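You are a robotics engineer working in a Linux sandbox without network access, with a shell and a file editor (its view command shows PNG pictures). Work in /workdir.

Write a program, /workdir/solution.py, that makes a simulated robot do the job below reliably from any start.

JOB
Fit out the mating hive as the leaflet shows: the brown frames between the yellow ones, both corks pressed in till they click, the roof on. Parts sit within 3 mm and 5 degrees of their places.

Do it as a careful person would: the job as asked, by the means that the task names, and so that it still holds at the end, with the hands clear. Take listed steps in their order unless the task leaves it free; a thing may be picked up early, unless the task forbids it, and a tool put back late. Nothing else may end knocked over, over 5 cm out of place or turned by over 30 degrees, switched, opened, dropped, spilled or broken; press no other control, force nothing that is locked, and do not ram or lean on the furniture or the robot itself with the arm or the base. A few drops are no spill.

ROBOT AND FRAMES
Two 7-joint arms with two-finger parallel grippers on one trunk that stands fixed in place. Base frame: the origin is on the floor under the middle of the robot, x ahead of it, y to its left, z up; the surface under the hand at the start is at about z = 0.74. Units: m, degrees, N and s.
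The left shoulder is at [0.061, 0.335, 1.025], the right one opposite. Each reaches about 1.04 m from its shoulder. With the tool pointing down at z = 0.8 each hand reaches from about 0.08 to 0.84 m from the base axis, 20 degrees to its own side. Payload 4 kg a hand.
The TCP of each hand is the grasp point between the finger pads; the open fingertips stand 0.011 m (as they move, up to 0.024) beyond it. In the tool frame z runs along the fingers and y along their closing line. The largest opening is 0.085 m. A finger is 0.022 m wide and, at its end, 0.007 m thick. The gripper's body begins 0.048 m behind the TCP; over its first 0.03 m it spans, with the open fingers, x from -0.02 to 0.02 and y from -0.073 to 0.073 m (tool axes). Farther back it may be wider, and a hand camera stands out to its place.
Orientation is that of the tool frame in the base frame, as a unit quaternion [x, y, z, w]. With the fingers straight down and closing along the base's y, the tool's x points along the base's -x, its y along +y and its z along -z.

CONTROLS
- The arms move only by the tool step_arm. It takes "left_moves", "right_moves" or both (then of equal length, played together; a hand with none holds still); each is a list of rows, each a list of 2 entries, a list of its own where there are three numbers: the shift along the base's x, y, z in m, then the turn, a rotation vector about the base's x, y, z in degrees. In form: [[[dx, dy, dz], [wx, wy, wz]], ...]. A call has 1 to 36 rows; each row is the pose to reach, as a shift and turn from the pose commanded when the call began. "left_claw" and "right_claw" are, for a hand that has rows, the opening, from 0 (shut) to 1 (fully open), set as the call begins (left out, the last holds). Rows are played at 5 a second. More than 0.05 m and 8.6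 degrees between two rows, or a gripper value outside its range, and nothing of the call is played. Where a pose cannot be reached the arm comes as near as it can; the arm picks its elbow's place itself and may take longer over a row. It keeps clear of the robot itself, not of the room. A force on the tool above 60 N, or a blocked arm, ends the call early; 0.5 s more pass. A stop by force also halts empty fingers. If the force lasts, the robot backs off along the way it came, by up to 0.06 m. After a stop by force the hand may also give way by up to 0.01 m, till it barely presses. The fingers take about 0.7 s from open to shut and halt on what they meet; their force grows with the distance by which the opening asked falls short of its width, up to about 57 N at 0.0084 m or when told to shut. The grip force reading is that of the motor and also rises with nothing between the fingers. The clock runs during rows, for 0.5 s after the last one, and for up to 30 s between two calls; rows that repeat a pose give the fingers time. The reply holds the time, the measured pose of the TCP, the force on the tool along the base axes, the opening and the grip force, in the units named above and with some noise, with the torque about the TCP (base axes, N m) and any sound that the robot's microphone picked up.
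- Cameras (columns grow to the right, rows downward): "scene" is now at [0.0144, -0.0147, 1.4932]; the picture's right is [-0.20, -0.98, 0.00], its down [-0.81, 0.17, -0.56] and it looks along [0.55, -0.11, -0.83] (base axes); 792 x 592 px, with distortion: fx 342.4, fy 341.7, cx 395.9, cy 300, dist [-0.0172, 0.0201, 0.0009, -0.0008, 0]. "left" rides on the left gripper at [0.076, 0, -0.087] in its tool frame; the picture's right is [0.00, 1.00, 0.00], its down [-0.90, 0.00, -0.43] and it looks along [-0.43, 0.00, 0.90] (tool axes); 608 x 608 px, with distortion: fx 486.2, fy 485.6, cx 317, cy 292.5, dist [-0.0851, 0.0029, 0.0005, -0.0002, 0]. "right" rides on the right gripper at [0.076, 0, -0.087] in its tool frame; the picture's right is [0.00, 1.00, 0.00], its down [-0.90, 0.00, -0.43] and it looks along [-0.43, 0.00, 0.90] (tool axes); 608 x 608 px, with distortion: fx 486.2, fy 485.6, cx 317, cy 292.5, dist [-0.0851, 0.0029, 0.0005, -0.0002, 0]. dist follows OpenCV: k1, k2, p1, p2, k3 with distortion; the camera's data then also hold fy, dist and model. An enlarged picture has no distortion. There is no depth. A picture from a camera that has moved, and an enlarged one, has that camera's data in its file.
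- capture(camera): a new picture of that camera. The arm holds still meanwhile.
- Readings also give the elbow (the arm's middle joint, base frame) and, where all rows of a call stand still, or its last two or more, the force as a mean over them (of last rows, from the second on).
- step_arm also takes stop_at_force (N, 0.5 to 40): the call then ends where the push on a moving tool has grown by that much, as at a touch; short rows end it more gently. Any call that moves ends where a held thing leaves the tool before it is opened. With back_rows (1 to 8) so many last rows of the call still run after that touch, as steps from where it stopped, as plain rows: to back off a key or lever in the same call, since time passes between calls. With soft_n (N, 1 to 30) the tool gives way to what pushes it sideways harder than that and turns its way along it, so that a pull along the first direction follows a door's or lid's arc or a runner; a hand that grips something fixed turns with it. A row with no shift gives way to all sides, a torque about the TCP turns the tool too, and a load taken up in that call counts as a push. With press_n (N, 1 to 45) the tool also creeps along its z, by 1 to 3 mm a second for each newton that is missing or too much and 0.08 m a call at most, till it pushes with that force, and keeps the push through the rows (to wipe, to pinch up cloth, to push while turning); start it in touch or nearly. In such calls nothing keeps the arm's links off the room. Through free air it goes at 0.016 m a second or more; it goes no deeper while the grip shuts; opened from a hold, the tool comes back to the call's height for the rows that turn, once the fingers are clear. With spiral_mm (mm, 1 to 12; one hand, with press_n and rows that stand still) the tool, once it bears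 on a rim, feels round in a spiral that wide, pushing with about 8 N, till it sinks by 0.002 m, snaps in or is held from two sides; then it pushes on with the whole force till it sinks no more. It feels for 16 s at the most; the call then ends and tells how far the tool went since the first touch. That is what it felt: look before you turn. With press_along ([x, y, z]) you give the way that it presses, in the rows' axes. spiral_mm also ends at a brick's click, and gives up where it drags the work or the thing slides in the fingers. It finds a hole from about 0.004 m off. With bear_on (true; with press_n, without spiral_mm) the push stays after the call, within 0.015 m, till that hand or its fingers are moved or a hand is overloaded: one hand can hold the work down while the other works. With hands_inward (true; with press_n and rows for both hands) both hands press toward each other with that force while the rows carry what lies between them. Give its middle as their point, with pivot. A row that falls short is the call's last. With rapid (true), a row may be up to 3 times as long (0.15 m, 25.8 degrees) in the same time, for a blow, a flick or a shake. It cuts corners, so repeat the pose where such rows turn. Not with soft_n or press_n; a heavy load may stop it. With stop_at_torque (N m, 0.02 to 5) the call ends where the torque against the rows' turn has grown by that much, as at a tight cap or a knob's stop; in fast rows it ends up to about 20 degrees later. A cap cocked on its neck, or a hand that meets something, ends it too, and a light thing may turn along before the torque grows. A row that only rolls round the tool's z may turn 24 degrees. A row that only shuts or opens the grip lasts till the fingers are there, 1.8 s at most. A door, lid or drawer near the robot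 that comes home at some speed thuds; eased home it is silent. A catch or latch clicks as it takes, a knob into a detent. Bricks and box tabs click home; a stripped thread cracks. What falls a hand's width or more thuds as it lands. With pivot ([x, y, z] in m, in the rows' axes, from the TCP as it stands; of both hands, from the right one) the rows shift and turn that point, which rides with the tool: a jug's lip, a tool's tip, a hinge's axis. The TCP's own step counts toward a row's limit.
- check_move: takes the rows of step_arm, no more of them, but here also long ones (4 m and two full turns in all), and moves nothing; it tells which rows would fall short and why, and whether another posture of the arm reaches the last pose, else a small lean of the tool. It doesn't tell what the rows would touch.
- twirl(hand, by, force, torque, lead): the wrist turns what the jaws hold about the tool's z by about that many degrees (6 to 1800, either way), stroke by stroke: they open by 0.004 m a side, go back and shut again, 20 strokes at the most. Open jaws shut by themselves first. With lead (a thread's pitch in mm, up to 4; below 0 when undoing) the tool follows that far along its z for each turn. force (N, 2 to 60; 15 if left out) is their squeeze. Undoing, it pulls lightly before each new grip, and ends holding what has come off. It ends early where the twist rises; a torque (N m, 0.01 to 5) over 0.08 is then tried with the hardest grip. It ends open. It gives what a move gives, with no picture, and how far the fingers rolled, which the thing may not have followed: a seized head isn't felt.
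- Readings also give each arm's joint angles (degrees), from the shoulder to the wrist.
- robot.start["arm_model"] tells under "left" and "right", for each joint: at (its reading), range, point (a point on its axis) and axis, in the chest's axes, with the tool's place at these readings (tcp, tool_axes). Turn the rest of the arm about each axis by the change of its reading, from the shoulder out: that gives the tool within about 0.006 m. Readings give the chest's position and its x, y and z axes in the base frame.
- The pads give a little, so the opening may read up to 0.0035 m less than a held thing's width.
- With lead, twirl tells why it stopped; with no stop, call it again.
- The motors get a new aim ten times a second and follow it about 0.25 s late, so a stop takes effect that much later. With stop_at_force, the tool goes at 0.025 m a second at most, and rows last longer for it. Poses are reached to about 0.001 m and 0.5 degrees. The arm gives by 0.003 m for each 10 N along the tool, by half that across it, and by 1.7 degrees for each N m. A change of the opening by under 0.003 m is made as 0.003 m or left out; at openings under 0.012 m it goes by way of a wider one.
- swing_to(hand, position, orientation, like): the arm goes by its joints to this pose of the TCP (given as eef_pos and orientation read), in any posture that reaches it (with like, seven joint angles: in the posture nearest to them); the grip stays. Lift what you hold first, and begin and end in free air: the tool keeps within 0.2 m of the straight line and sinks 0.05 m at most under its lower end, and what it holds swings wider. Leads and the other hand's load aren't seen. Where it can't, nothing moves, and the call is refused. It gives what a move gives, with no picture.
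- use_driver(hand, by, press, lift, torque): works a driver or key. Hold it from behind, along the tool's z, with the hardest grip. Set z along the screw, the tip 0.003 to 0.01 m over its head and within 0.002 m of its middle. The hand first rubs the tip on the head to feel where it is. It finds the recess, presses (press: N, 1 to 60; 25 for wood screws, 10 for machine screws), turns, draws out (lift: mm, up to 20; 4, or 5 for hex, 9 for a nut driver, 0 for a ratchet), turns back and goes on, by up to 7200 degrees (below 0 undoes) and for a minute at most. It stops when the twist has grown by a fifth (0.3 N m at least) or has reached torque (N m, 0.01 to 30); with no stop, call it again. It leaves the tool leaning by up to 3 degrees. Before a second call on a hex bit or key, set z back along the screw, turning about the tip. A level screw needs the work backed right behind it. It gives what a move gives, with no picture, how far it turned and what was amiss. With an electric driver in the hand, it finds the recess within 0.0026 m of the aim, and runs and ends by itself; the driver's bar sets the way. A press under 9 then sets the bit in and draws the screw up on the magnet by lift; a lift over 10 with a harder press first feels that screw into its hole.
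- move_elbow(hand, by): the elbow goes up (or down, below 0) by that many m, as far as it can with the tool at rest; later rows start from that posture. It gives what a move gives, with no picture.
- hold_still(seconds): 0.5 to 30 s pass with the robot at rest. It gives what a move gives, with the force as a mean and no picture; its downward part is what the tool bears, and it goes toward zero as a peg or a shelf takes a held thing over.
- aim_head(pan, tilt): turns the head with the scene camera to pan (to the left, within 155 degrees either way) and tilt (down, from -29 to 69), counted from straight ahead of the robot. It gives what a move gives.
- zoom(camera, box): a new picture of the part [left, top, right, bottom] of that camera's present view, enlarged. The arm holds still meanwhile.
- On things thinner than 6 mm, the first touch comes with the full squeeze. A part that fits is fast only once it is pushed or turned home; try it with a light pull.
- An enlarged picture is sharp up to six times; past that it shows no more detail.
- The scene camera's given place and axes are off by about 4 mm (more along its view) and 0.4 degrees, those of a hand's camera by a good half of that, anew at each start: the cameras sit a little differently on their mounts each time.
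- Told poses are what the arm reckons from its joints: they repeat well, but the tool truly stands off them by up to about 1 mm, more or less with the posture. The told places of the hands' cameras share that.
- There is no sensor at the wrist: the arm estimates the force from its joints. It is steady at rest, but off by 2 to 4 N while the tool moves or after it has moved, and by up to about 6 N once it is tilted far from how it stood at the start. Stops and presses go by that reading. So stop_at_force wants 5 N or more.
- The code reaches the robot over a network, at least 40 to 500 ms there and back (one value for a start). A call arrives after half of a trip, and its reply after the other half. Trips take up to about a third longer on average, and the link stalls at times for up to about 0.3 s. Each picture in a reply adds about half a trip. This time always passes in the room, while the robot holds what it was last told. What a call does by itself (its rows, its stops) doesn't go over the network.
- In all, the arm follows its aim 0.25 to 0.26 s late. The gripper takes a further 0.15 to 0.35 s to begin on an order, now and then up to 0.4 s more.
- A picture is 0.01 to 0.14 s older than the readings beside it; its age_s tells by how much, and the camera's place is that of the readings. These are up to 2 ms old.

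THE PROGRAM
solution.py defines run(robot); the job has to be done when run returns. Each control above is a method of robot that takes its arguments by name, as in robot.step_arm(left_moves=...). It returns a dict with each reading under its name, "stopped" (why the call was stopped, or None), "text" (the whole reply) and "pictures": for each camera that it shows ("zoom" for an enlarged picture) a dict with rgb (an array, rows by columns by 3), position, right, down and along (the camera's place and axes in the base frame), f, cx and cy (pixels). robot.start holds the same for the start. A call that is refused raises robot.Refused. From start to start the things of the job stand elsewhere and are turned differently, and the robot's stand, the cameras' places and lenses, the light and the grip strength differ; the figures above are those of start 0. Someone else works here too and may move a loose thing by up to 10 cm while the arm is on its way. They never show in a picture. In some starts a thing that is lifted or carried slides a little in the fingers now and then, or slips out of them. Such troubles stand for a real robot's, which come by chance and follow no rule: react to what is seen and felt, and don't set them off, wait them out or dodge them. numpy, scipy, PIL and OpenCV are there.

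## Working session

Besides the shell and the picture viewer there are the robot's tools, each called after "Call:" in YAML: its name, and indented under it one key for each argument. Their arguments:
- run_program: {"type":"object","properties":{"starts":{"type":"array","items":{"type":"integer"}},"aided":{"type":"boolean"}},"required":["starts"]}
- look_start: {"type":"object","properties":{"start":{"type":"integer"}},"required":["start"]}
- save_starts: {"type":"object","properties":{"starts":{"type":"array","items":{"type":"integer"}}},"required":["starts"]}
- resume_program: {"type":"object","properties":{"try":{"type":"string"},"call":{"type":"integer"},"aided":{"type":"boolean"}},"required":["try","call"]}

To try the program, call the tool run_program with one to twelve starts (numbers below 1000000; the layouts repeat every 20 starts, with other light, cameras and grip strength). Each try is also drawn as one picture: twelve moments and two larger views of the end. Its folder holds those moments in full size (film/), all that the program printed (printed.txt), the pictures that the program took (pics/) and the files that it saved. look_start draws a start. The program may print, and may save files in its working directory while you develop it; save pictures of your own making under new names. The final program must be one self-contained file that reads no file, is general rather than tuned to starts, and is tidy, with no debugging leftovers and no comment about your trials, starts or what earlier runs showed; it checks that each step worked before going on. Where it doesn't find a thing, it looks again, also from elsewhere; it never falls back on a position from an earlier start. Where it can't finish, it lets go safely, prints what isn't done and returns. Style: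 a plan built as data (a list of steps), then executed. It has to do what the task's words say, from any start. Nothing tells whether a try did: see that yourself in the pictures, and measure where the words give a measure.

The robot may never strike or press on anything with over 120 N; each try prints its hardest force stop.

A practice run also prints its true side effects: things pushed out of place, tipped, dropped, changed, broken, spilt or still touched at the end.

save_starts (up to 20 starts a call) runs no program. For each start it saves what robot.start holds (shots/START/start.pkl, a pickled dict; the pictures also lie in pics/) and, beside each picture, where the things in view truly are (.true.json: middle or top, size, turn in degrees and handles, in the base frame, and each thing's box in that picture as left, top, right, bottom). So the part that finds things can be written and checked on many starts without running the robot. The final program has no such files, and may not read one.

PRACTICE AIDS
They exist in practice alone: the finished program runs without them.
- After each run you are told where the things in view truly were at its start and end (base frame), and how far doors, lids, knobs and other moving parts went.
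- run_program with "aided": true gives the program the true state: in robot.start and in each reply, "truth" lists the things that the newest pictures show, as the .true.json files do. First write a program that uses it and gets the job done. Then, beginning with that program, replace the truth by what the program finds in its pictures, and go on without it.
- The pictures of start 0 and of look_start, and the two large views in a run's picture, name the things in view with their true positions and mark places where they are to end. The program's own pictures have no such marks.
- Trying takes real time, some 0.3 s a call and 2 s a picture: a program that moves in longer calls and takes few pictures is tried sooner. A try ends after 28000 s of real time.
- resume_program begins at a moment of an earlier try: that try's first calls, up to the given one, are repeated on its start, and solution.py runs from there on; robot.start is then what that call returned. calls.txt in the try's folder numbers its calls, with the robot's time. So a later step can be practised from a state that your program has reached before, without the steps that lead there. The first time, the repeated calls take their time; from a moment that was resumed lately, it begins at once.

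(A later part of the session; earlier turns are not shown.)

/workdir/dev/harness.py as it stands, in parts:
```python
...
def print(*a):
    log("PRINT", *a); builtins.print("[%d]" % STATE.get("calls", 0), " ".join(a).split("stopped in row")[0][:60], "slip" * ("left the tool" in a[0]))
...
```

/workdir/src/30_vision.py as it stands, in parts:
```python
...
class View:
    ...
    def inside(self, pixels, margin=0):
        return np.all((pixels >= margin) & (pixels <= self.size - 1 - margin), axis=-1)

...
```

Call:
run_program:
  starts: [412,413,414,415,416,417,418,419,420,421,422,423]

```text
start 412: the program ran to its end; ended at 991 s after 488 calls; force stops 0; side effects: none; picture: runs/032_start412/film.png
truly, at the start (base frame, m): mating hive middle [0.587, -0.077, 0.802], turned -85.0 degrees; foundation frame middle [0.692, 0.208, 0.811], turned -70.0 degrees; comb frame middle [0.657, 0.302, 0.811], turned -70.0 degrees; comb frame middle [0.675, 0.255, 0.811], turned -70.0 degrees; foundation frame middle [0.709, 0.161, 0.811], turned -70.0 degrees; queen grid middle [0.723, 0.122, 0.807], turned -70.0 degrees; syrup feeder middle [0.454, 0.215, 0.79], turned -77.0 degrees; feeder float middle [0.42, 0.023, 0.791], turned 24.0 degrees; entrance gate middle [0.441, 0.354, 0.745], turned 8.0 degrees; crown board middle [0.695, -0.421, 0.752], turned 94.0 degrees; hive roof middle [0.496, -0.367, 0.781], turned -92.0 degrees; feed hole cork middle [0.446, -0.047, 0.751], turned 24.0 degrees; feed hole cork middle [0.385, -0.135, 0.751], turned -155.0 degrees; gate rest middle [0.46, 0.115, 0.753], turned -90.0 degrees; frame holder middle [0.688, 0.218, 0.802], turned -70.0 degrees
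truly, at the end (base frame, m): mating hive middle [0.586, -0.077, 0.802], turned -85.0 degrees; entrance gate middle [0.515, -0.053, 0.783], turned -85.0 degrees; crown board middle [0.602, -0.075, 0.876], turned -86.0 degrees; hive roof middle [0.602, -0.075, 0.895], turned 94.0 degrees; feed hole cork middle [0.596, 0.003, 0.876], turned 18.0 degrees
The hive is fitted out.

start 413: the program ran to its end; ended at 979 s after 483 calls; force stops 0; side effects: none; picture: runs/032_start413/film.png
truly, at the start (base frame, m): mating hive middle [0.556, -0.057, 0.802], turned 97.0 degrees; foundation frame middle [0.512, 0.2, 0.811], turned -97.0 degrees; comb frame middle [0.523, 0.3, 0.811], turned -97.0 degrees; comb frame middle [0.518, 0.25, 0.811], turned -97.0 degrees; foundation frame middle [0.506, 0.151, 0.811], turned -97.0 degrees; queen grid middle [0.501, 0.109, 0.807], turned -97.0 degrees; syrup feeder middle [0.346, 0.326, 0.79], turned 51.0 degrees; feeder float middle [0.682, 0.142, 0.791], turned 57.0 degrees; entrance gate middle [0.329, -0.01, 0.745], turned -137.0 degrees; crown board middle [0.612, -0.347, 0.752], turned -72.0 degrees; hive roof middle [0.373, -0.365, 0.781], turned -97.0 degrees; feed hole cork middle [0.4, -0.166, 0.751], turned -79.0 degrees; feed hole cork middle [0.294, -0.167, 0.751], turned 33.0 degrees; frame holder middle [0.513, 0.21, 0.802], turned -97.0 degrees; gate rest middle [0.36, 0.115, 0.753], turned -90.0 degrees; leaflet middle [0.843, -0.026, 0.873], turned -87.0 degrees
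truly, at the end (base frame, m): mating hive middle [0.556, -0.057, 0.802], turned 97.0 degrees; entrance gate middle [0.627, -0.078, 0.783], turned 97.0 degrees; crown board middle [0.54, -0.059, 0.876], turned -83.0 degrees; hive roof middle [0.54, -0.059, 0.895], turned 97.0 degrees; feed hole cork middle [0.55, -0.137, 0.876], turned 178.0 degrees; feed hole cork middle [0.53, 0.019, 0.876], turned 149.0 degrees
crown board: the right hand was stopped on its way up (stopped in row 7 (right hand): the held thing left the tool; the commanded pose is now the measured one)
The hive is fitted out.

start 414: the program ran to its end; ended at 974 s after 503 calls; force stops 0; side effects: none; picture: runs/032_start414/film.png
truly, at the start (base frame, m): mating hive middle [0.613, -0.093, 0.802], turned -93.0 degrees; foundation frame middle [0.64, 0.215, 0.811], turned -90.0 degrees; comb frame middle [0.64, 0.315, 0.811], turned -90.0 degrees; comb frame middle [0.64, 0.265, 0.811], turned -90.0 degrees; foundation frame middle [0.64, 0.165, 0.811], turned -90.0 degrees; queen grid middle [0.64, 0.124, 0.807], turned -90.0 degrees; syrup feeder middle [0.482, 0.366, 0.79], turned -14.0 degrees; feeder float middle [0.404, 0.29, 0.791], turned -177.0 degrees; entrance gate middle [0.773, 0.137, 0.745], turned -131.0 degrees; crown board middle [0.724, -0.466, 0.752], turned 101.0 degrees; hive roof middle [0.465, -0.364, 0.781], turned -89.0 degrees; feed hole cork middle [0.399, -0.057, 0.751], turned -82.0 degrees; feed hole cork middle [0.479, -0.112, 0.751], turned 113.0 degrees; gate rest middle [0.46, 0.115, 0.753], turned -90.0 degrees; frame holder middle [0.64, 0.225, 0.802], turned -90.0 degrees
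truly, at the end (base frame, m): mating hive middle [0.614, -0.093, 0.802], turned -94.0 degrees; foundation frame middle [0.635, -0.01, 0.811], turned -93.0 degrees; comb frame middle [0.63, -0.081, 0.811], turned -94.0 degrees; comb frame middle [0.632, -0.046, 0.811], turned -94.0 degrees; foundation frame middle [0.628, -0.117, 0.811], turned -93.0 degrees; queen grid middle [0.627, -0.14, 0.807], turned -94.0 degrees; syrup feeder middle [0.625, -0.171, 0.802], turned 87.0 degrees; feeder float middle [0.624, -0.171, 0.807], turned -93.0 degrees; entrance gate middle [0.547, -0.058, 0.783], turned -94.0 degrees; crown board middle [0.631, -0.094, 0.876], turned -93.0 degrees; hive roof middle [0.63, -0.093, 0.895], turned 87.0 degrees; feed hole cork middle [0.626, -0.172, 0.876], turned -34.0 degrees; feed hole cork middle [0.635, -0.015, 0.876], turned 180.0 degrees
The hive is fitted out.

start 415: the program ran to its end; ended at 860 s after 460 calls; force stops 0; side effects: none; picture: runs/032_start415/film.png
truly, at the start (base frame, m): mating hive middle [0.489, -0.063, 0.802], turned -96.0 degrees; foundation frame middle [0.571, 0.195, 0.811], turned -82.0 degrees; comb frame middle [0.556, 0.294, 0.811], turned -82.0 degrees; comb frame middle [0.563, 0.245, 0.811], turned -82.0 degrees; foundation frame middle [0.578, 0.146, 0.811], turned -82.0 degrees; queen grid middle [0.584, 0.105, 0.807], turned -82.0 degrees; syrup feeder middle [0.344, 0.237, 0.79], turned -25.0 degrees; feeder float middle [0.519, 0.409, 0.791], turned -111.0 degrees; entrance gate middle [0.302, 0.399, 0.745], turned -69.0 degrees; crown board middle [0.583, -0.384, 0.752], turned -82.0 degrees; hive roof middle [0.309, -0.397, 0.781], turned -86.0 degrees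; feed hole cork middle [0.262, -0.073, 0.751], turned 121.0 degrees; feed hole cork middle [0.328, -0.041, 0.751], turned -85.0 degrees; frame holder middle [0.569, 0.205, 0.802], turned -82.0 degrees; gate rest middle [0.31, 0.115, 0.753], turned -90.0 degrees; leaflet middle [0.803, -0.026, 0.873], turned -93.0 degrees
truly, at the end (base frame, m): mating hive middle [0.489, -0.063, 0.802], turned -96.0 degrees; entrance gate middle [0.424, -0.025, 0.783], turned -96.0 degrees; crown board middle [0.505, -0.065, 0.876], turned -96.0 degrees; hive roof middle [0.506, -0.065, 0.895], turned -96.0 degrees; feed hole cork middle [0.496, -0.143, 0.876], turned -95.0 degrees; feed hole cork middle [0.514, 0.014, 0.876], turned 79.0 degrees
The hive is fitted out.

start 416: the program ran to its end; ended at 1088 s after 492 calls; force stops 0; side effects: none; picture: runs/032_start416/film.png
truly, at the start (base frame, m): mating hive middle [0.557, -0.129, 0.802], turned -91.0 degrees; foundation frame middle [0.679, 0.114, 0.811], turned -90.0 degrees; comb frame middle [0.679, 0.214, 0.811], turned -90.0 degrees; comb frame middle [0.679, 0.164, 0.811], turned -90.0 degrees; foundation frame middle [0.679, 0.064, 0.811], turned -90.0 degrees; queen grid middle [0.679, 0.022, 0.807], turned -90.0 degrees; syrup feeder middle [0.444, 0.165, 0.79], turned 90.0 degrees; feeder float middle [0.429, 0.321, 0.791], turned -71.0 degrees; entrance gate middle [0.549, 0.063, 0.745], turned 175.0 degrees; crown board middle [0.7, -0.478, 0.752], turned -6.0 degrees; hive roof middle [0.42, -0.452, 0.781], turned -99.0 degrees; feed hole cork middle [0.392, -0.034, 0.751], turned -28.0 degrees; feed hole cork middle [0.423, -0.135, 0.751], turned -31.0 degrees
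truly, at the end (base frame, m): mating hive middle [0.557, -0.128, 0.802], turned -91.0 degrees; foundation frame middle [0.576, -0.045, 0.811], turned -91.0 degrees; comb frame middle [0.575, -0.08, 0.811], turned -91.0 degrees; comb frame middle [0.574, -0.117, 0.811], turned -91.0 degrees; foundation frame middle [0.573, -0.152, 0.811], turned -91.0 degrees; queen grid middle [0.572, -0.175, 0.807], turned -91.0 degrees; syrup feeder middle [0.572, -0.208, 0.802], turned -92.0 degrees; feeder float middle [0.572, -0.206, 0.807], turned -91.0 degrees; entrance gate middle [0.49, -0.097, 0.783], turned -91.0 degrees; hive roof middle [0.574, -0.128, 0.895], turned 89.0 degrees; feed hole cork middle [0.576, -0.049, 0.876], turned 138.0 degrees
entrance gate: the entrance gate is not where it was
The hive is fitted out.

start 417: the program ran to its end; ended at 955 s after 471 calls; force stops 0; side effects: none; picture: runs/032_start417/film.png
truly, at the start (base frame, m): mating hive middle [0.466, -0.098, 0.802], turned -92.0 degrees; foundation frame middle [0.538, 0.164, 0.811], turned -86.0 degrees; comb frame middle [0.532, 0.264, 0.811], turned -86.0 degrees; comb frame middle [0.535, 0.214, 0.811], turned -86.0 degrees; foundation frame middle [0.542, 0.114, 0.811], turned -86.0 degrees; queen grid middle [0.544, 0.073, 0.807], turned -86.0 degrees; syrup feeder middle [0.344, 0.281, 0.79], turned 43.0 degrees; feeder float middle [0.238, 0.053, 0.791], turned 113.0 degrees; entrance gate middle [0.224, -0.024, 0.745], turned 76.0 degrees; crown board middle [0.561, -0.419, 0.752], turned -62.0 degrees; hive roof middle [0.329, -0.441, 0.781], turned -92.0 degrees; feed hole cork middle [0.327, -0.107, 0.751], turned 70.0 degrees; feed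 hole cork middle [0.352, -0.256, 0.751], turned -13.0 degrees; frame holder middle [0.538, 0.174, 0.802], turned -86.0 degrees; gate rest middle [0.31, 0.065, 0.753], turned -90.0 degrees; leaflet middle [0.808, -0.099, 0.873], turned -88.0 degrees
truly, at the end (base frame, m): mating hive middle [0.468, -0.099, 0.802], turned -92.0 degrees; entrance gate middle [0.4, -0.066, 0.783], turned -92.0 degrees; crown board middle [0.484, -0.099, 0.876], turned -92.0 degrees; hive roof middle [0.484, -0.099, 0.895], turned -92.0 degrees; feed hole cork middle [0.487, -0.021, 0.876], turned -2.0 degrees; feed hole cork middle [0.481, -0.178, 0.876], turned 55.0 degrees
The hive is fitted out.

start 418: the program ran to its end; ended at 983 s after 490 calls; force stops 0; side effects: none; picture: runs/032_start418/film.png
truly, at the start (base frame, m): mating hive middle [0.607, 0.082, 0.802], turned -102.0 degrees; foundation frame middle [0.709, 0.376, 0.811], turned -85.0 degrees; comb frame middle [0.699, 0.476, 0.811], turned -85.0 degrees; comb frame middle [0.704, 0.426, 0.811], turned -85.0 degrees; foundation frame middle [0.714, 0.326, 0.811], turned -85.0 degrees; queen grid middle [0.718, 0.285, 0.807], turned -85.0 degrees; syrup feeder middle [0.475, 0.437, 0.79], turned 104.0 degrees; feeder float middle [0.478, 0.347, 0.791], turned -166.0 degrees; entrance gate middle [0.419, 0.179, 0.745], turned 61.0 degrees; crown board middle [0.701, -0.21, 0.752], turned -65.0 degrees; hive roof middle [0.46, -0.21, 0.781], turned -86.0 degrees; feed hole cork middle [0.428, 0.09, 0.751], turned 41.0 degrees; feed hole cork middle [0.381, -0.035, 0.751], turned -71.0 degrees
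truly, at the end (base frame, m): mating hive middle [0.608, 0.082, 0.802], turned -102.0 degrees; entrance gate middle [0.547, 0.126, 0.783], turned -102.0 degrees; hive roof middle [0.624, 0.079, 0.895], turned -102.0 degrees
second yellow frame: the left hand was stopped on its way up (stopped in row 8 (left hand): the held thing left the tool; the commanded pose is now the measured one)
crown board: it lies elsewhere than was thought
The hive is fitted out.

start 419: the program ran to its end; ended at 998 s after 484 calls; force stops 0; side effects: none; picture: runs/032_start419/film.png
truly, at the start (base frame, m): mating hive middle [0.616, 0.09, 0.802], turned -89.0 degrees; foundation frame middle [0.677, 0.353, 0.811], turned -65.0 degrees; comb frame middle [0.636, 0.444, 0.811], turned -65.0 degrees; comb frame middle [0.657, 0.398, 0.811], turned -65.0 degrees; foundation frame middle [0.698, 0.307, 0.811], turned -65.0 degrees; queen grid middle [0.716, 0.27, 0.807], turned -65.0 degrees; syrup feeder middle [0.464, 0.404, 0.79], turned 154.0 degrees; feeder float middle [0.733, 0.585, 0.791], turned 75.0 degrees; crown board middle [0.725, -0.21, 0.752], turned -90.0 degrees; hive roof middle [0.53, -0.233, 0.781], turned -85.0 degrees; feed hole cork middle [0.463, 0.163, 0.751], turned 57.0 degrees; feed hole cork middle [0.484, 0.054, 0.751], turned -105.0 degrees; gate rest middle [0.51, 0.265, 0.753], turned -90.0 degrees; frame holder middle [0.673, 0.362, 0.802], turned -65.0 degrees
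truly, at the end (base frame, m): mating hive middle [0.582, 0.101, 0.802], turned -89.0 degrees; syrup feeder middle [0.599, 0.023, 0.802], turned -89.0 degrees; entrance gate middle [0.513, 0.13, 0.783], turned -89.0 degrees; crown board middle [0.599, 0.101, 0.876], turned -89.0 degrees; hive roof middle [0.598, 0.101, 0.895], turned 91.0 degrees; feed hole cork middle [0.6, 0.022, 0.876], turned 148.0 degrees; feed hole cork middle [0.598, 0.18, 0.876], turned 146.0 degrees
The hive is fitted out.

start 420: the program ran to its end; ended at 1017 s after 469 calls; force stops 0; side effects: none; picture: runs/032_start420/film.png
truly, at the start (base frame, m): mating hive middle [0.568, -0.096, 0.802], turned -79.0 degrees; foundation frame middle [0.558, 0.212, 0.811], turned -82.0 degrees; comb frame middle [0.545, 0.311, 0.811], turned -82.0 degrees; comb frame middle [0.552, 0.261, 0.811], turned -82.0 degrees; foundation frame middle [0.565, 0.162, 0.811], turned -82.0 degrees; queen grid middle [0.571, 0.121, 0.807], turned -82.0 degrees; syrup feeder middle [0.383, 0.233, 0.79], turned 30.0 degrees; feeder float middle [0.387, -0.024, 0.791], turned 116.0 degrees; entrance gate middle [0.79, 0.121, 0.745], turned 0.0 degrees; crown board middle [0.641, -0.402, 0.752], turned -90.0 degrees; hive roof middle [0.434, -0.433, 0.781], turned -96.0 degrees; feed hole cork middle [0.393, -0.147, 0.751], turned -79.0 degrees; feed hole cork middle [0.328, -0.164, 0.751], turned -86.0 degrees; gate rest middle [0.41, 0.065, 0.753], turned -90.0 degrees; frame holder middle [0.557, 0.221, 0.802], turned -82.0 degrees
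truly, at the end (base frame, m): mating hive middle [0.568, -0.096, 0.802], turned -79.0 degrees; entrance gate middle [0.495, -0.081, 0.783], turned -79.0 degrees; crown board middle [0.584, -0.093, 0.876], turned 101.0 degrees; hive roof middle [0.585, -0.093, 0.895], turned -79.0 degrees; feed hole cork middle [0.569, -0.016, 0.876], turned -58.0 degrees
The hive is fitted out.

start 421: the program ran to its end; ended at 919 s after 475 calls; force stops 0; side effects: none; picture: runs/032_start421/film.png
truly, at the start (base frame, m): mating hive middle [0.454, -0.032, 0.802], turned -83.0 degrees; foundation frame middle [0.564, 0.249, 0.811], turned -86.0 degrees; comb frame middle [0.557, 0.349, 0.811], turned -86.0 degrees; comb frame middle [0.561, 0.299, 0.811], turned -86.0 degrees; foundation frame middle [0.568, 0.2, 0.811], turned -86.0 degrees; queen grid middle [0.571, 0.158, 0.807], turned -86.0 degrees; syrup feeder middle [0.481, 0.492, 0.79], turned -91.0 degrees; feeder float middle [0.343, 0.391, 0.791], turned 136.0 degrees; entrance gate middle [0.374, 0.28, 0.745], turned -69.0 degrees; crown board middle [0.665, -0.368, 0.752], turned 83.0 degrees; hive roof middle [0.377, -0.335, 0.781], turned -102.0 degrees; feed hole cork middle [0.29, 0.012, 0.751], turned -106.0 degrees; feed hole cork middle [0.303, -0.088, 0.751], turned 44.0 degrees; frame holder middle [0.564, 0.259, 0.802], turned -86.0 degrees; gate rest middle [0.36, 0.165, 0.753], turned -90.0 degrees
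truly, at the end (base frame, m): mating hive middle [0.455, -0.032, 0.802], turned -83.0 degrees; entrance gate middle [0.384, -0.01, 0.783], turned -83.0 degrees; crown board middle [0.471, -0.031, 0.876], turned -83.0 degrees; hive roof middle [0.471, -0.03, 0.895], turned 97.0 degrees; feed hole cork middle [0.461, 0.047, 0.876], turned 170.0 degrees; feed hole cork middle [0.48, -0.11, 0.876], turned 61.0 degrees
The hive is fitted out.

start 422: the program ran to its end; ended at 946 s after 468 calls; force stops 0; side effects: none; picture: runs/032_start422/film.png
truly, at the start (base frame, m): mating hive middle [0.612, 0.02, 0.802], turned -100.0 degrees; foundation frame middle [0.685, 0.354, 0.811], turned -96.0 degrees; comb frame middle [0.695, 0.453, 0.811], turned -96.0 degrees; comb frame middle [0.69, 0.404, 0.811], turned -96.0 degrees; foundation frame middle [0.68, 0.304, 0.811], turned -96.0 degrees; queen grid middle [0.676, 0.263, 0.807], turned -96.0 degrees; syrup feeder middle [0.52, 0.361, 0.79], turned -112.0 degrees; feeder float middle [0.409, 0.355, 0.791], turned -122.0 degrees; entrance gate middle [0.426, 0.122, 0.745], turned -68.0 degrees; crown board middle [0.692, -0.302, 0.752], turned 81.0 degrees; hive roof middle [0.472, -0.299, 0.781], turned -96.0 degrees; feed hole cork middle [0.447, 0.025, 0.751], turned -58.0 degrees; feed hole cork middle [0.448, -0.102, 0.751], turned -84.0 degrees; gate rest middle [0.46, 0.215, 0.753], turned -90.0 degrees; frame holder middle [0.686, 0.364, 0.802], turned -96.0 degrees
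truly, at the end (base frame, m): mating hive middle [0.612, 0.02, 0.802], turned -100.0 degrees; entrance gate middle [0.55, 0.062, 0.783], turned -100.0 degrees; crown board middle [0.628, 0.017, 0.876], turned 80.0 degrees; hive roof middle [0.628, 0.017, 0.895], turned 80.0 degrees; feed hole cork middle [0.642, 0.095, 0.876], turned -157.0 degrees; feed hole cork middle [0.614, -0.06, 0.876], turned -5.0 degrees
second cork: it lies elsewhere than was thought
The hive is fitted out.

start 423: the program ran to its end; ended at 937 s after 450 calls; force stops 0; side effects: none; picture: runs/032_start423/film.png
truly, at the start (base frame, m): mating hive middle [0.451, -0.072, 0.802], turned -91.0 degrees; foundation frame middle [0.593, 0.232, 0.811], turned -87.0 degrees; comb frame middle [0.587, 0.332, 0.811], turned -87.0 degrees; comb frame middle [0.59, 0.282, 0.811], turned -87.0 degrees; foundation frame middle [0.596, 0.182, 0.811], turned -87.0 degrees; queen grid middle [0.599, 0.14, 0.807], turned -87.0 degrees; syrup feeder middle [0.327, 0.403, 0.79], turned 151.0 degrees; feeder float middle [0.359, 0.244, 0.791], turned 109.0 degrees; entrance gate middle [0.296, -0.014, 0.745], turned 148.0 degrees; crown board middle [0.712, -0.339, 0.752], turned -180.0 degrees; hive roof middle [0.36, -0.377, 0.781], turned -90.0 degrees; feed hole cork middle [0.276, -0.085, 0.751], turned -83.0 degrees; feed hole cork middle [0.301, -0.185, 0.751], turned -121.0 degrees; gate rest middle [0.36, 0.115, 0.753], turned -90.0 degrees; frame holder middle [0.593, 0.242, 0.802], turned -87.0 degrees
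truly, at the end (base frame, m): mating hive middle [0.451, -0.072, 0.802], turned -91.0 degrees; entrance gate middle [0.383, -0.04, 0.783], turned -91.0 degrees; crown board middle [0.467, -0.073, 0.876], turned -92.0 degrees; hive roof middle [0.467, -0.073, 0.895], turned 88.0 degrees; feed hole cork middle [0.465, -0.152, 0.876], turned 25.0 degrees; feed hole cork middle [0.469, 0.006, 0.876], turned 48.0 degrees
The hive is fitted out.
```

```bash
cd /workdir && ls runs/032_start412 runs/032_start412/film | head -40; ls runs/032_start412/pics | wc -l; ls runs/032_start412/pics | tail -4; sed -n 300,304p runs/032_start412/calls.txt | cut -c1-200; grep -c "snap" runs/032_start4*/calls.txt | tr '\n' ' '
```

```text
runs/032_start412:
calls.txt
film
film.png
pics
printed.txt
solution.py

runs/032_start412/film:
00_0s.png
01_43s.png
02_104s.png
03_152s.png
04_204s.png
05_289s.png
06_433s.png
07_560s.png
08_680s.png
09_780s.png
10_929s.png
11_991s.png
306
531_right.json
531_right.png
532_zoom.json
532_zoom.png
300 626.2 s capture
301 633.8 s step_arm
302 635.1 s hold_still
303 635.4 s capture
304 639.5 s step_arm
runs/032_start412/calls.txt:0 runs/032_start413/calls.txt:0 runs/032_start414/calls.txt:0 runs/032_start415/calls.txt:0 runs/032_start416/calls.txt:0 runs/032_start417/calls.txt:0 runs/032_start418/calls.txt:0 runs/032_start419/calls.txt:0 runs/032_start420/calls.txt:0 runs/032_start421/calls.txt:0 runs/032_start422/calls.txt:0 runs/032_start423/calls.txt:0 
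```

View /workdir/runs/032_start419/film.png

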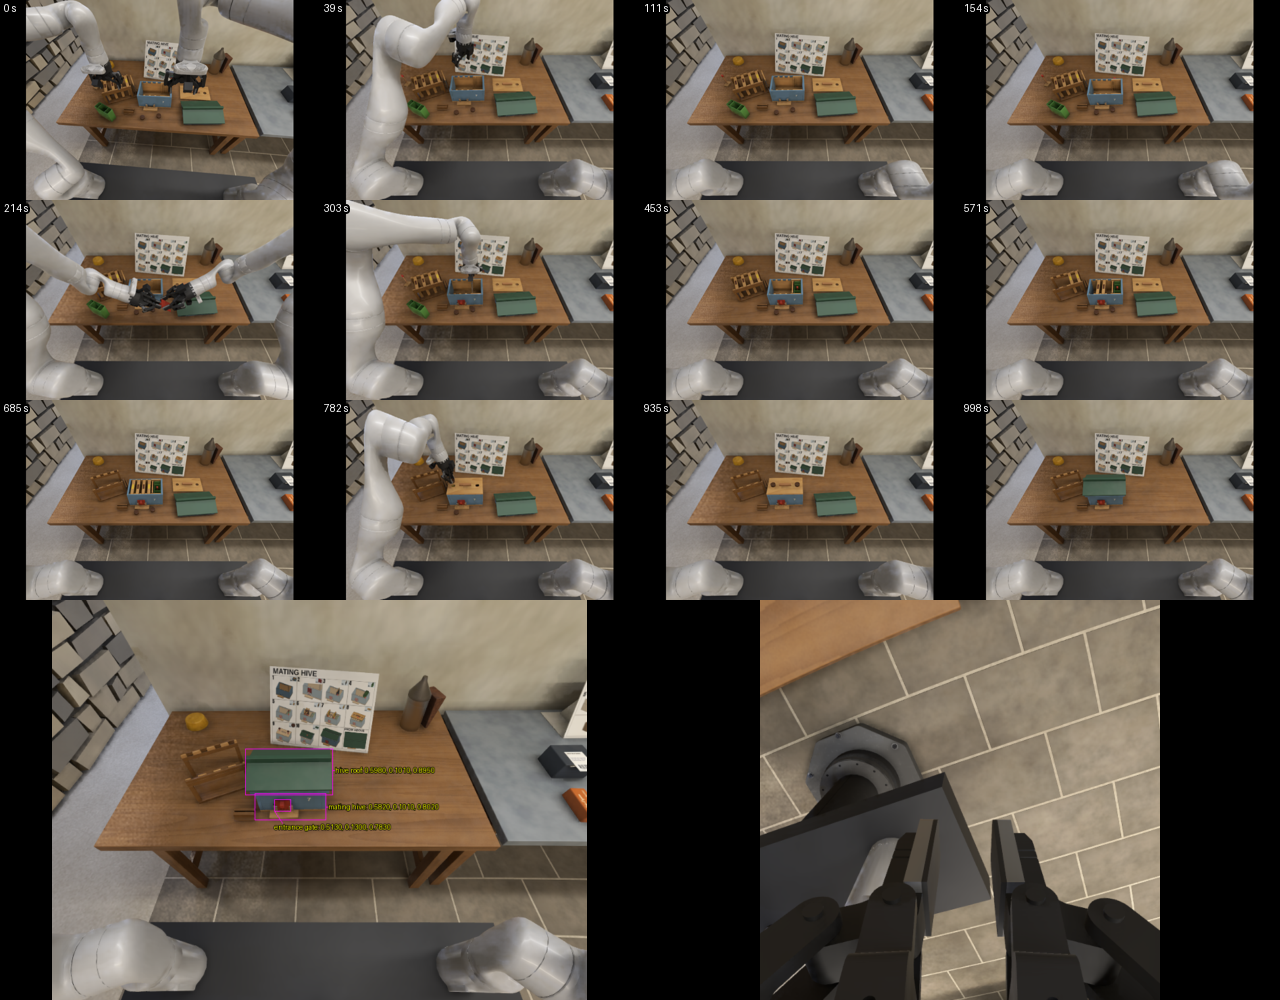

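```bash
cd /workdir && cat > dev/inside.py <<'EOF'
import sys,glob,cv2,numpy as np
for which,out in ((-4,'/tmp/inside.png'),(-1,'/tmp/corks.png')):
    ims=[]
    for d in sorted(glob.glob(f'runs/{sys.argv[1]}_*')):
        fs=sorted([f for f in glob.glob(d+'/pics/*.png') if '/000_' not in f],key=lambda f:int(f.split('/')[-1].split('_')[0]))
        z=[a for a,b in zip(fs,fs[1:]) if 'zoom' in a and 'scene' in b]
        im=cv2.imread(z[which]); im=cv2.resize(im,(400,299),interpolation=cv2.INTER_AREA); cv2.putText(im,d[-3:],(4,18),0,0.6,(0,255,255),2); ims.append(im)
    while len(ims)%4: ims.append(0*im)
    cv2.imwrite(out,np.vstack([np.hstack(ims[i:i+4]) for i in range(0,len(ims),4)]))
EOF
python3 dev/inside.py 032
cat > /tmp/ends.py <<'EOF'
import numpy as np
# hive (x, y, yaw), gate, board, roof, corks: true end places as told by the runs
E={412:((.586,-.077,-85),(.515,-.053,-85),(.602,-.075,-86),(.602,-.075,94),[(.596,.003)]),
413:((.556,-.057,97),(.627,-.078,97),(.54,-.059,-83),(.54,-.059,97),[(.55,-.137),(.53,.019)]),
414:((.614,-.093,-94),(.547,-.058,-94),(.631,-.094,-93),(.63,-.093,87),[(.626,-.172),(.635,-.015)]),
415:((.489,-.063,-96),(.424,-.025,-96),(.505,-.065,-96),(.506,-.065,-96),[(.496,-.143),(.514,.014)]),
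416:((.557,-.128,-91),(.49,-.097,-91),None,(.574,-.128,89),[(.576,-.049)]),
417:((.468,-.099,-92),(.4,-.066,-92),(.484,-.099,-92),(.484,-.099,-92),[(.487,-.021),(.481,-.178)]),
418:((.608,.082,-102),(.547,.126,-102),None,(.624,.079,-102),[]),
419:((.582,.101,-89),(.513,.13,-89),(.599,.101,-89),(.598,.101,91),[(.6,.022),(.598,.18)]),
420:((.568,-.096,-79),(.495,-.081,-79),(.584,-.093,101),(.585,-.093,-79),[(.569,-.016)]),
421:((.455,-.032,-83),(.384,-.01,-83),(.471,-.031,-83),(.471,-.03,97),[(.461,.047),(.48,-.11)]),
422:((.612,.02,-100),(.55,.062,-100),(.628,.017,80),(.628,.017,80),[(.642,.095),(.614,-.06)]),
423:((.451,-.072,-91),(.383,-.04,-91),(.467,-.073,-92),(.467,-.073,88),[(.465,-.152),(.469,.006)])}
for s,(h,g,b,r,c) in E.items():
    def loc(p):
        z=complex(p[0]-h[0],p[1]-h[1])*np.exp(-1j*np.radians(h[2]))*1000; return np.array([z.real,z.imag-16])
    print(s,'gate %.1f'%np.linalg.norm(loc(g)-(-30,-85.3)),'board',b and '%.1f'%np.linalg.norm(loc(b)),'roof %.1f'%np.linalg.norm(loc(r)),'corks',['%.1f'%np.linalg.norm(np.abs(loc(k))-(79,0)) for k in c])
EOF
python3 /tmp/ends.py
```

```text
412 gate 0.7 board 0.6 roof 0.6 corks ['1.0']
413 gate 1.5 board 0.1 roof 0.1 corks ['0.4', '0.7']
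414 gate 0.2 board 1.0 roof 1.1 corks ['1.8', '0.6']
415 gate 1.2 board 0.3 roof 1.1 corks ['0.7', '0.8']
416 gate 1.8 board None roof 1.0 corks ['1.6']
417 gate 0.6 board 0.6 roof 0.6 corks ['0.5', '0.6']
418 gate 0.6 board None roof 0.5 corks []
419 gate 0.8 board 1.0 roof 0.3 corks ['0.7', '1.4']
420 gate 1.4 board 0.3 roof 1.3 corks ['0.7']
421 gate 1.6 board 1.0 roof 0.1 corks ['1.4', '1.6']
422 gate 1.1 board 0.3 roof 0.3 corks ['0.5', '0.6']
423 gate 1.1 board 0.7 roof 0.7 corks ['1.0', '0.9']
```

View /tmp/inside.png

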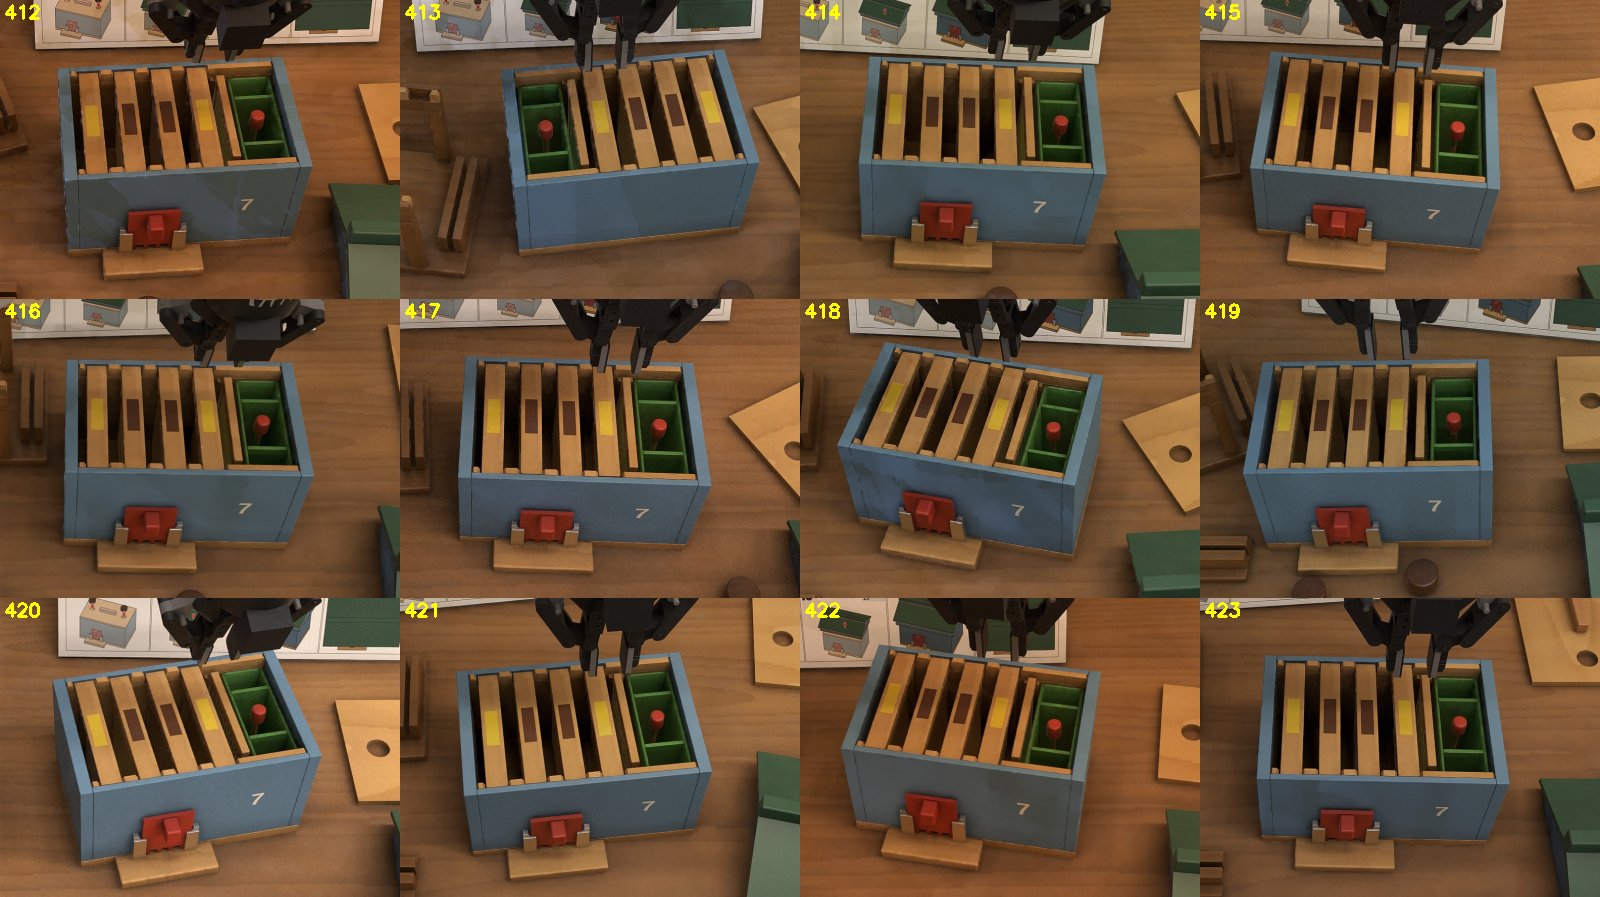

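View /tmp/corks.png

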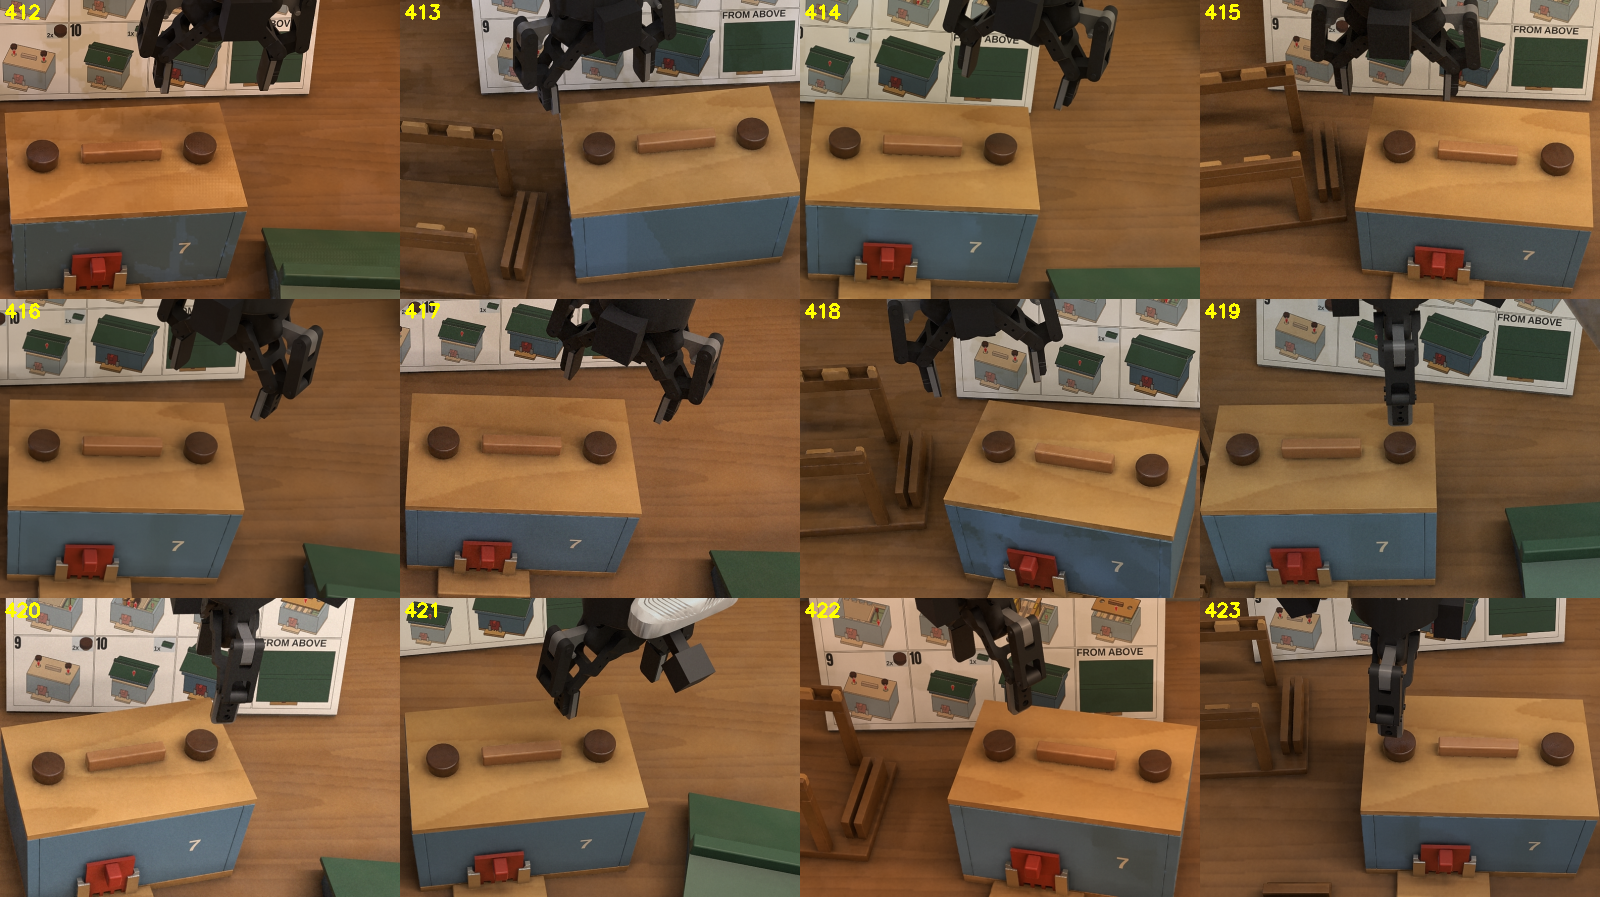

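```bash
cd /workdir && for f in runs/03[01]_*/log.txt; do echo -n "$(echo $f | cut -c15-17):$(grep -c "snap" $f) "; done; echo; cmp solution.py dev/final_032.py && echo same
```

```text
304:2 307:2 310:2 311:2 312:2 313:2 314:2 315:2 316:2 317:2 318:2 319:2 320:2 321:2 322:2 323:2 324:2 325:2 326:2 327:0 328:2 329:2 330:2 331:2 
same
```

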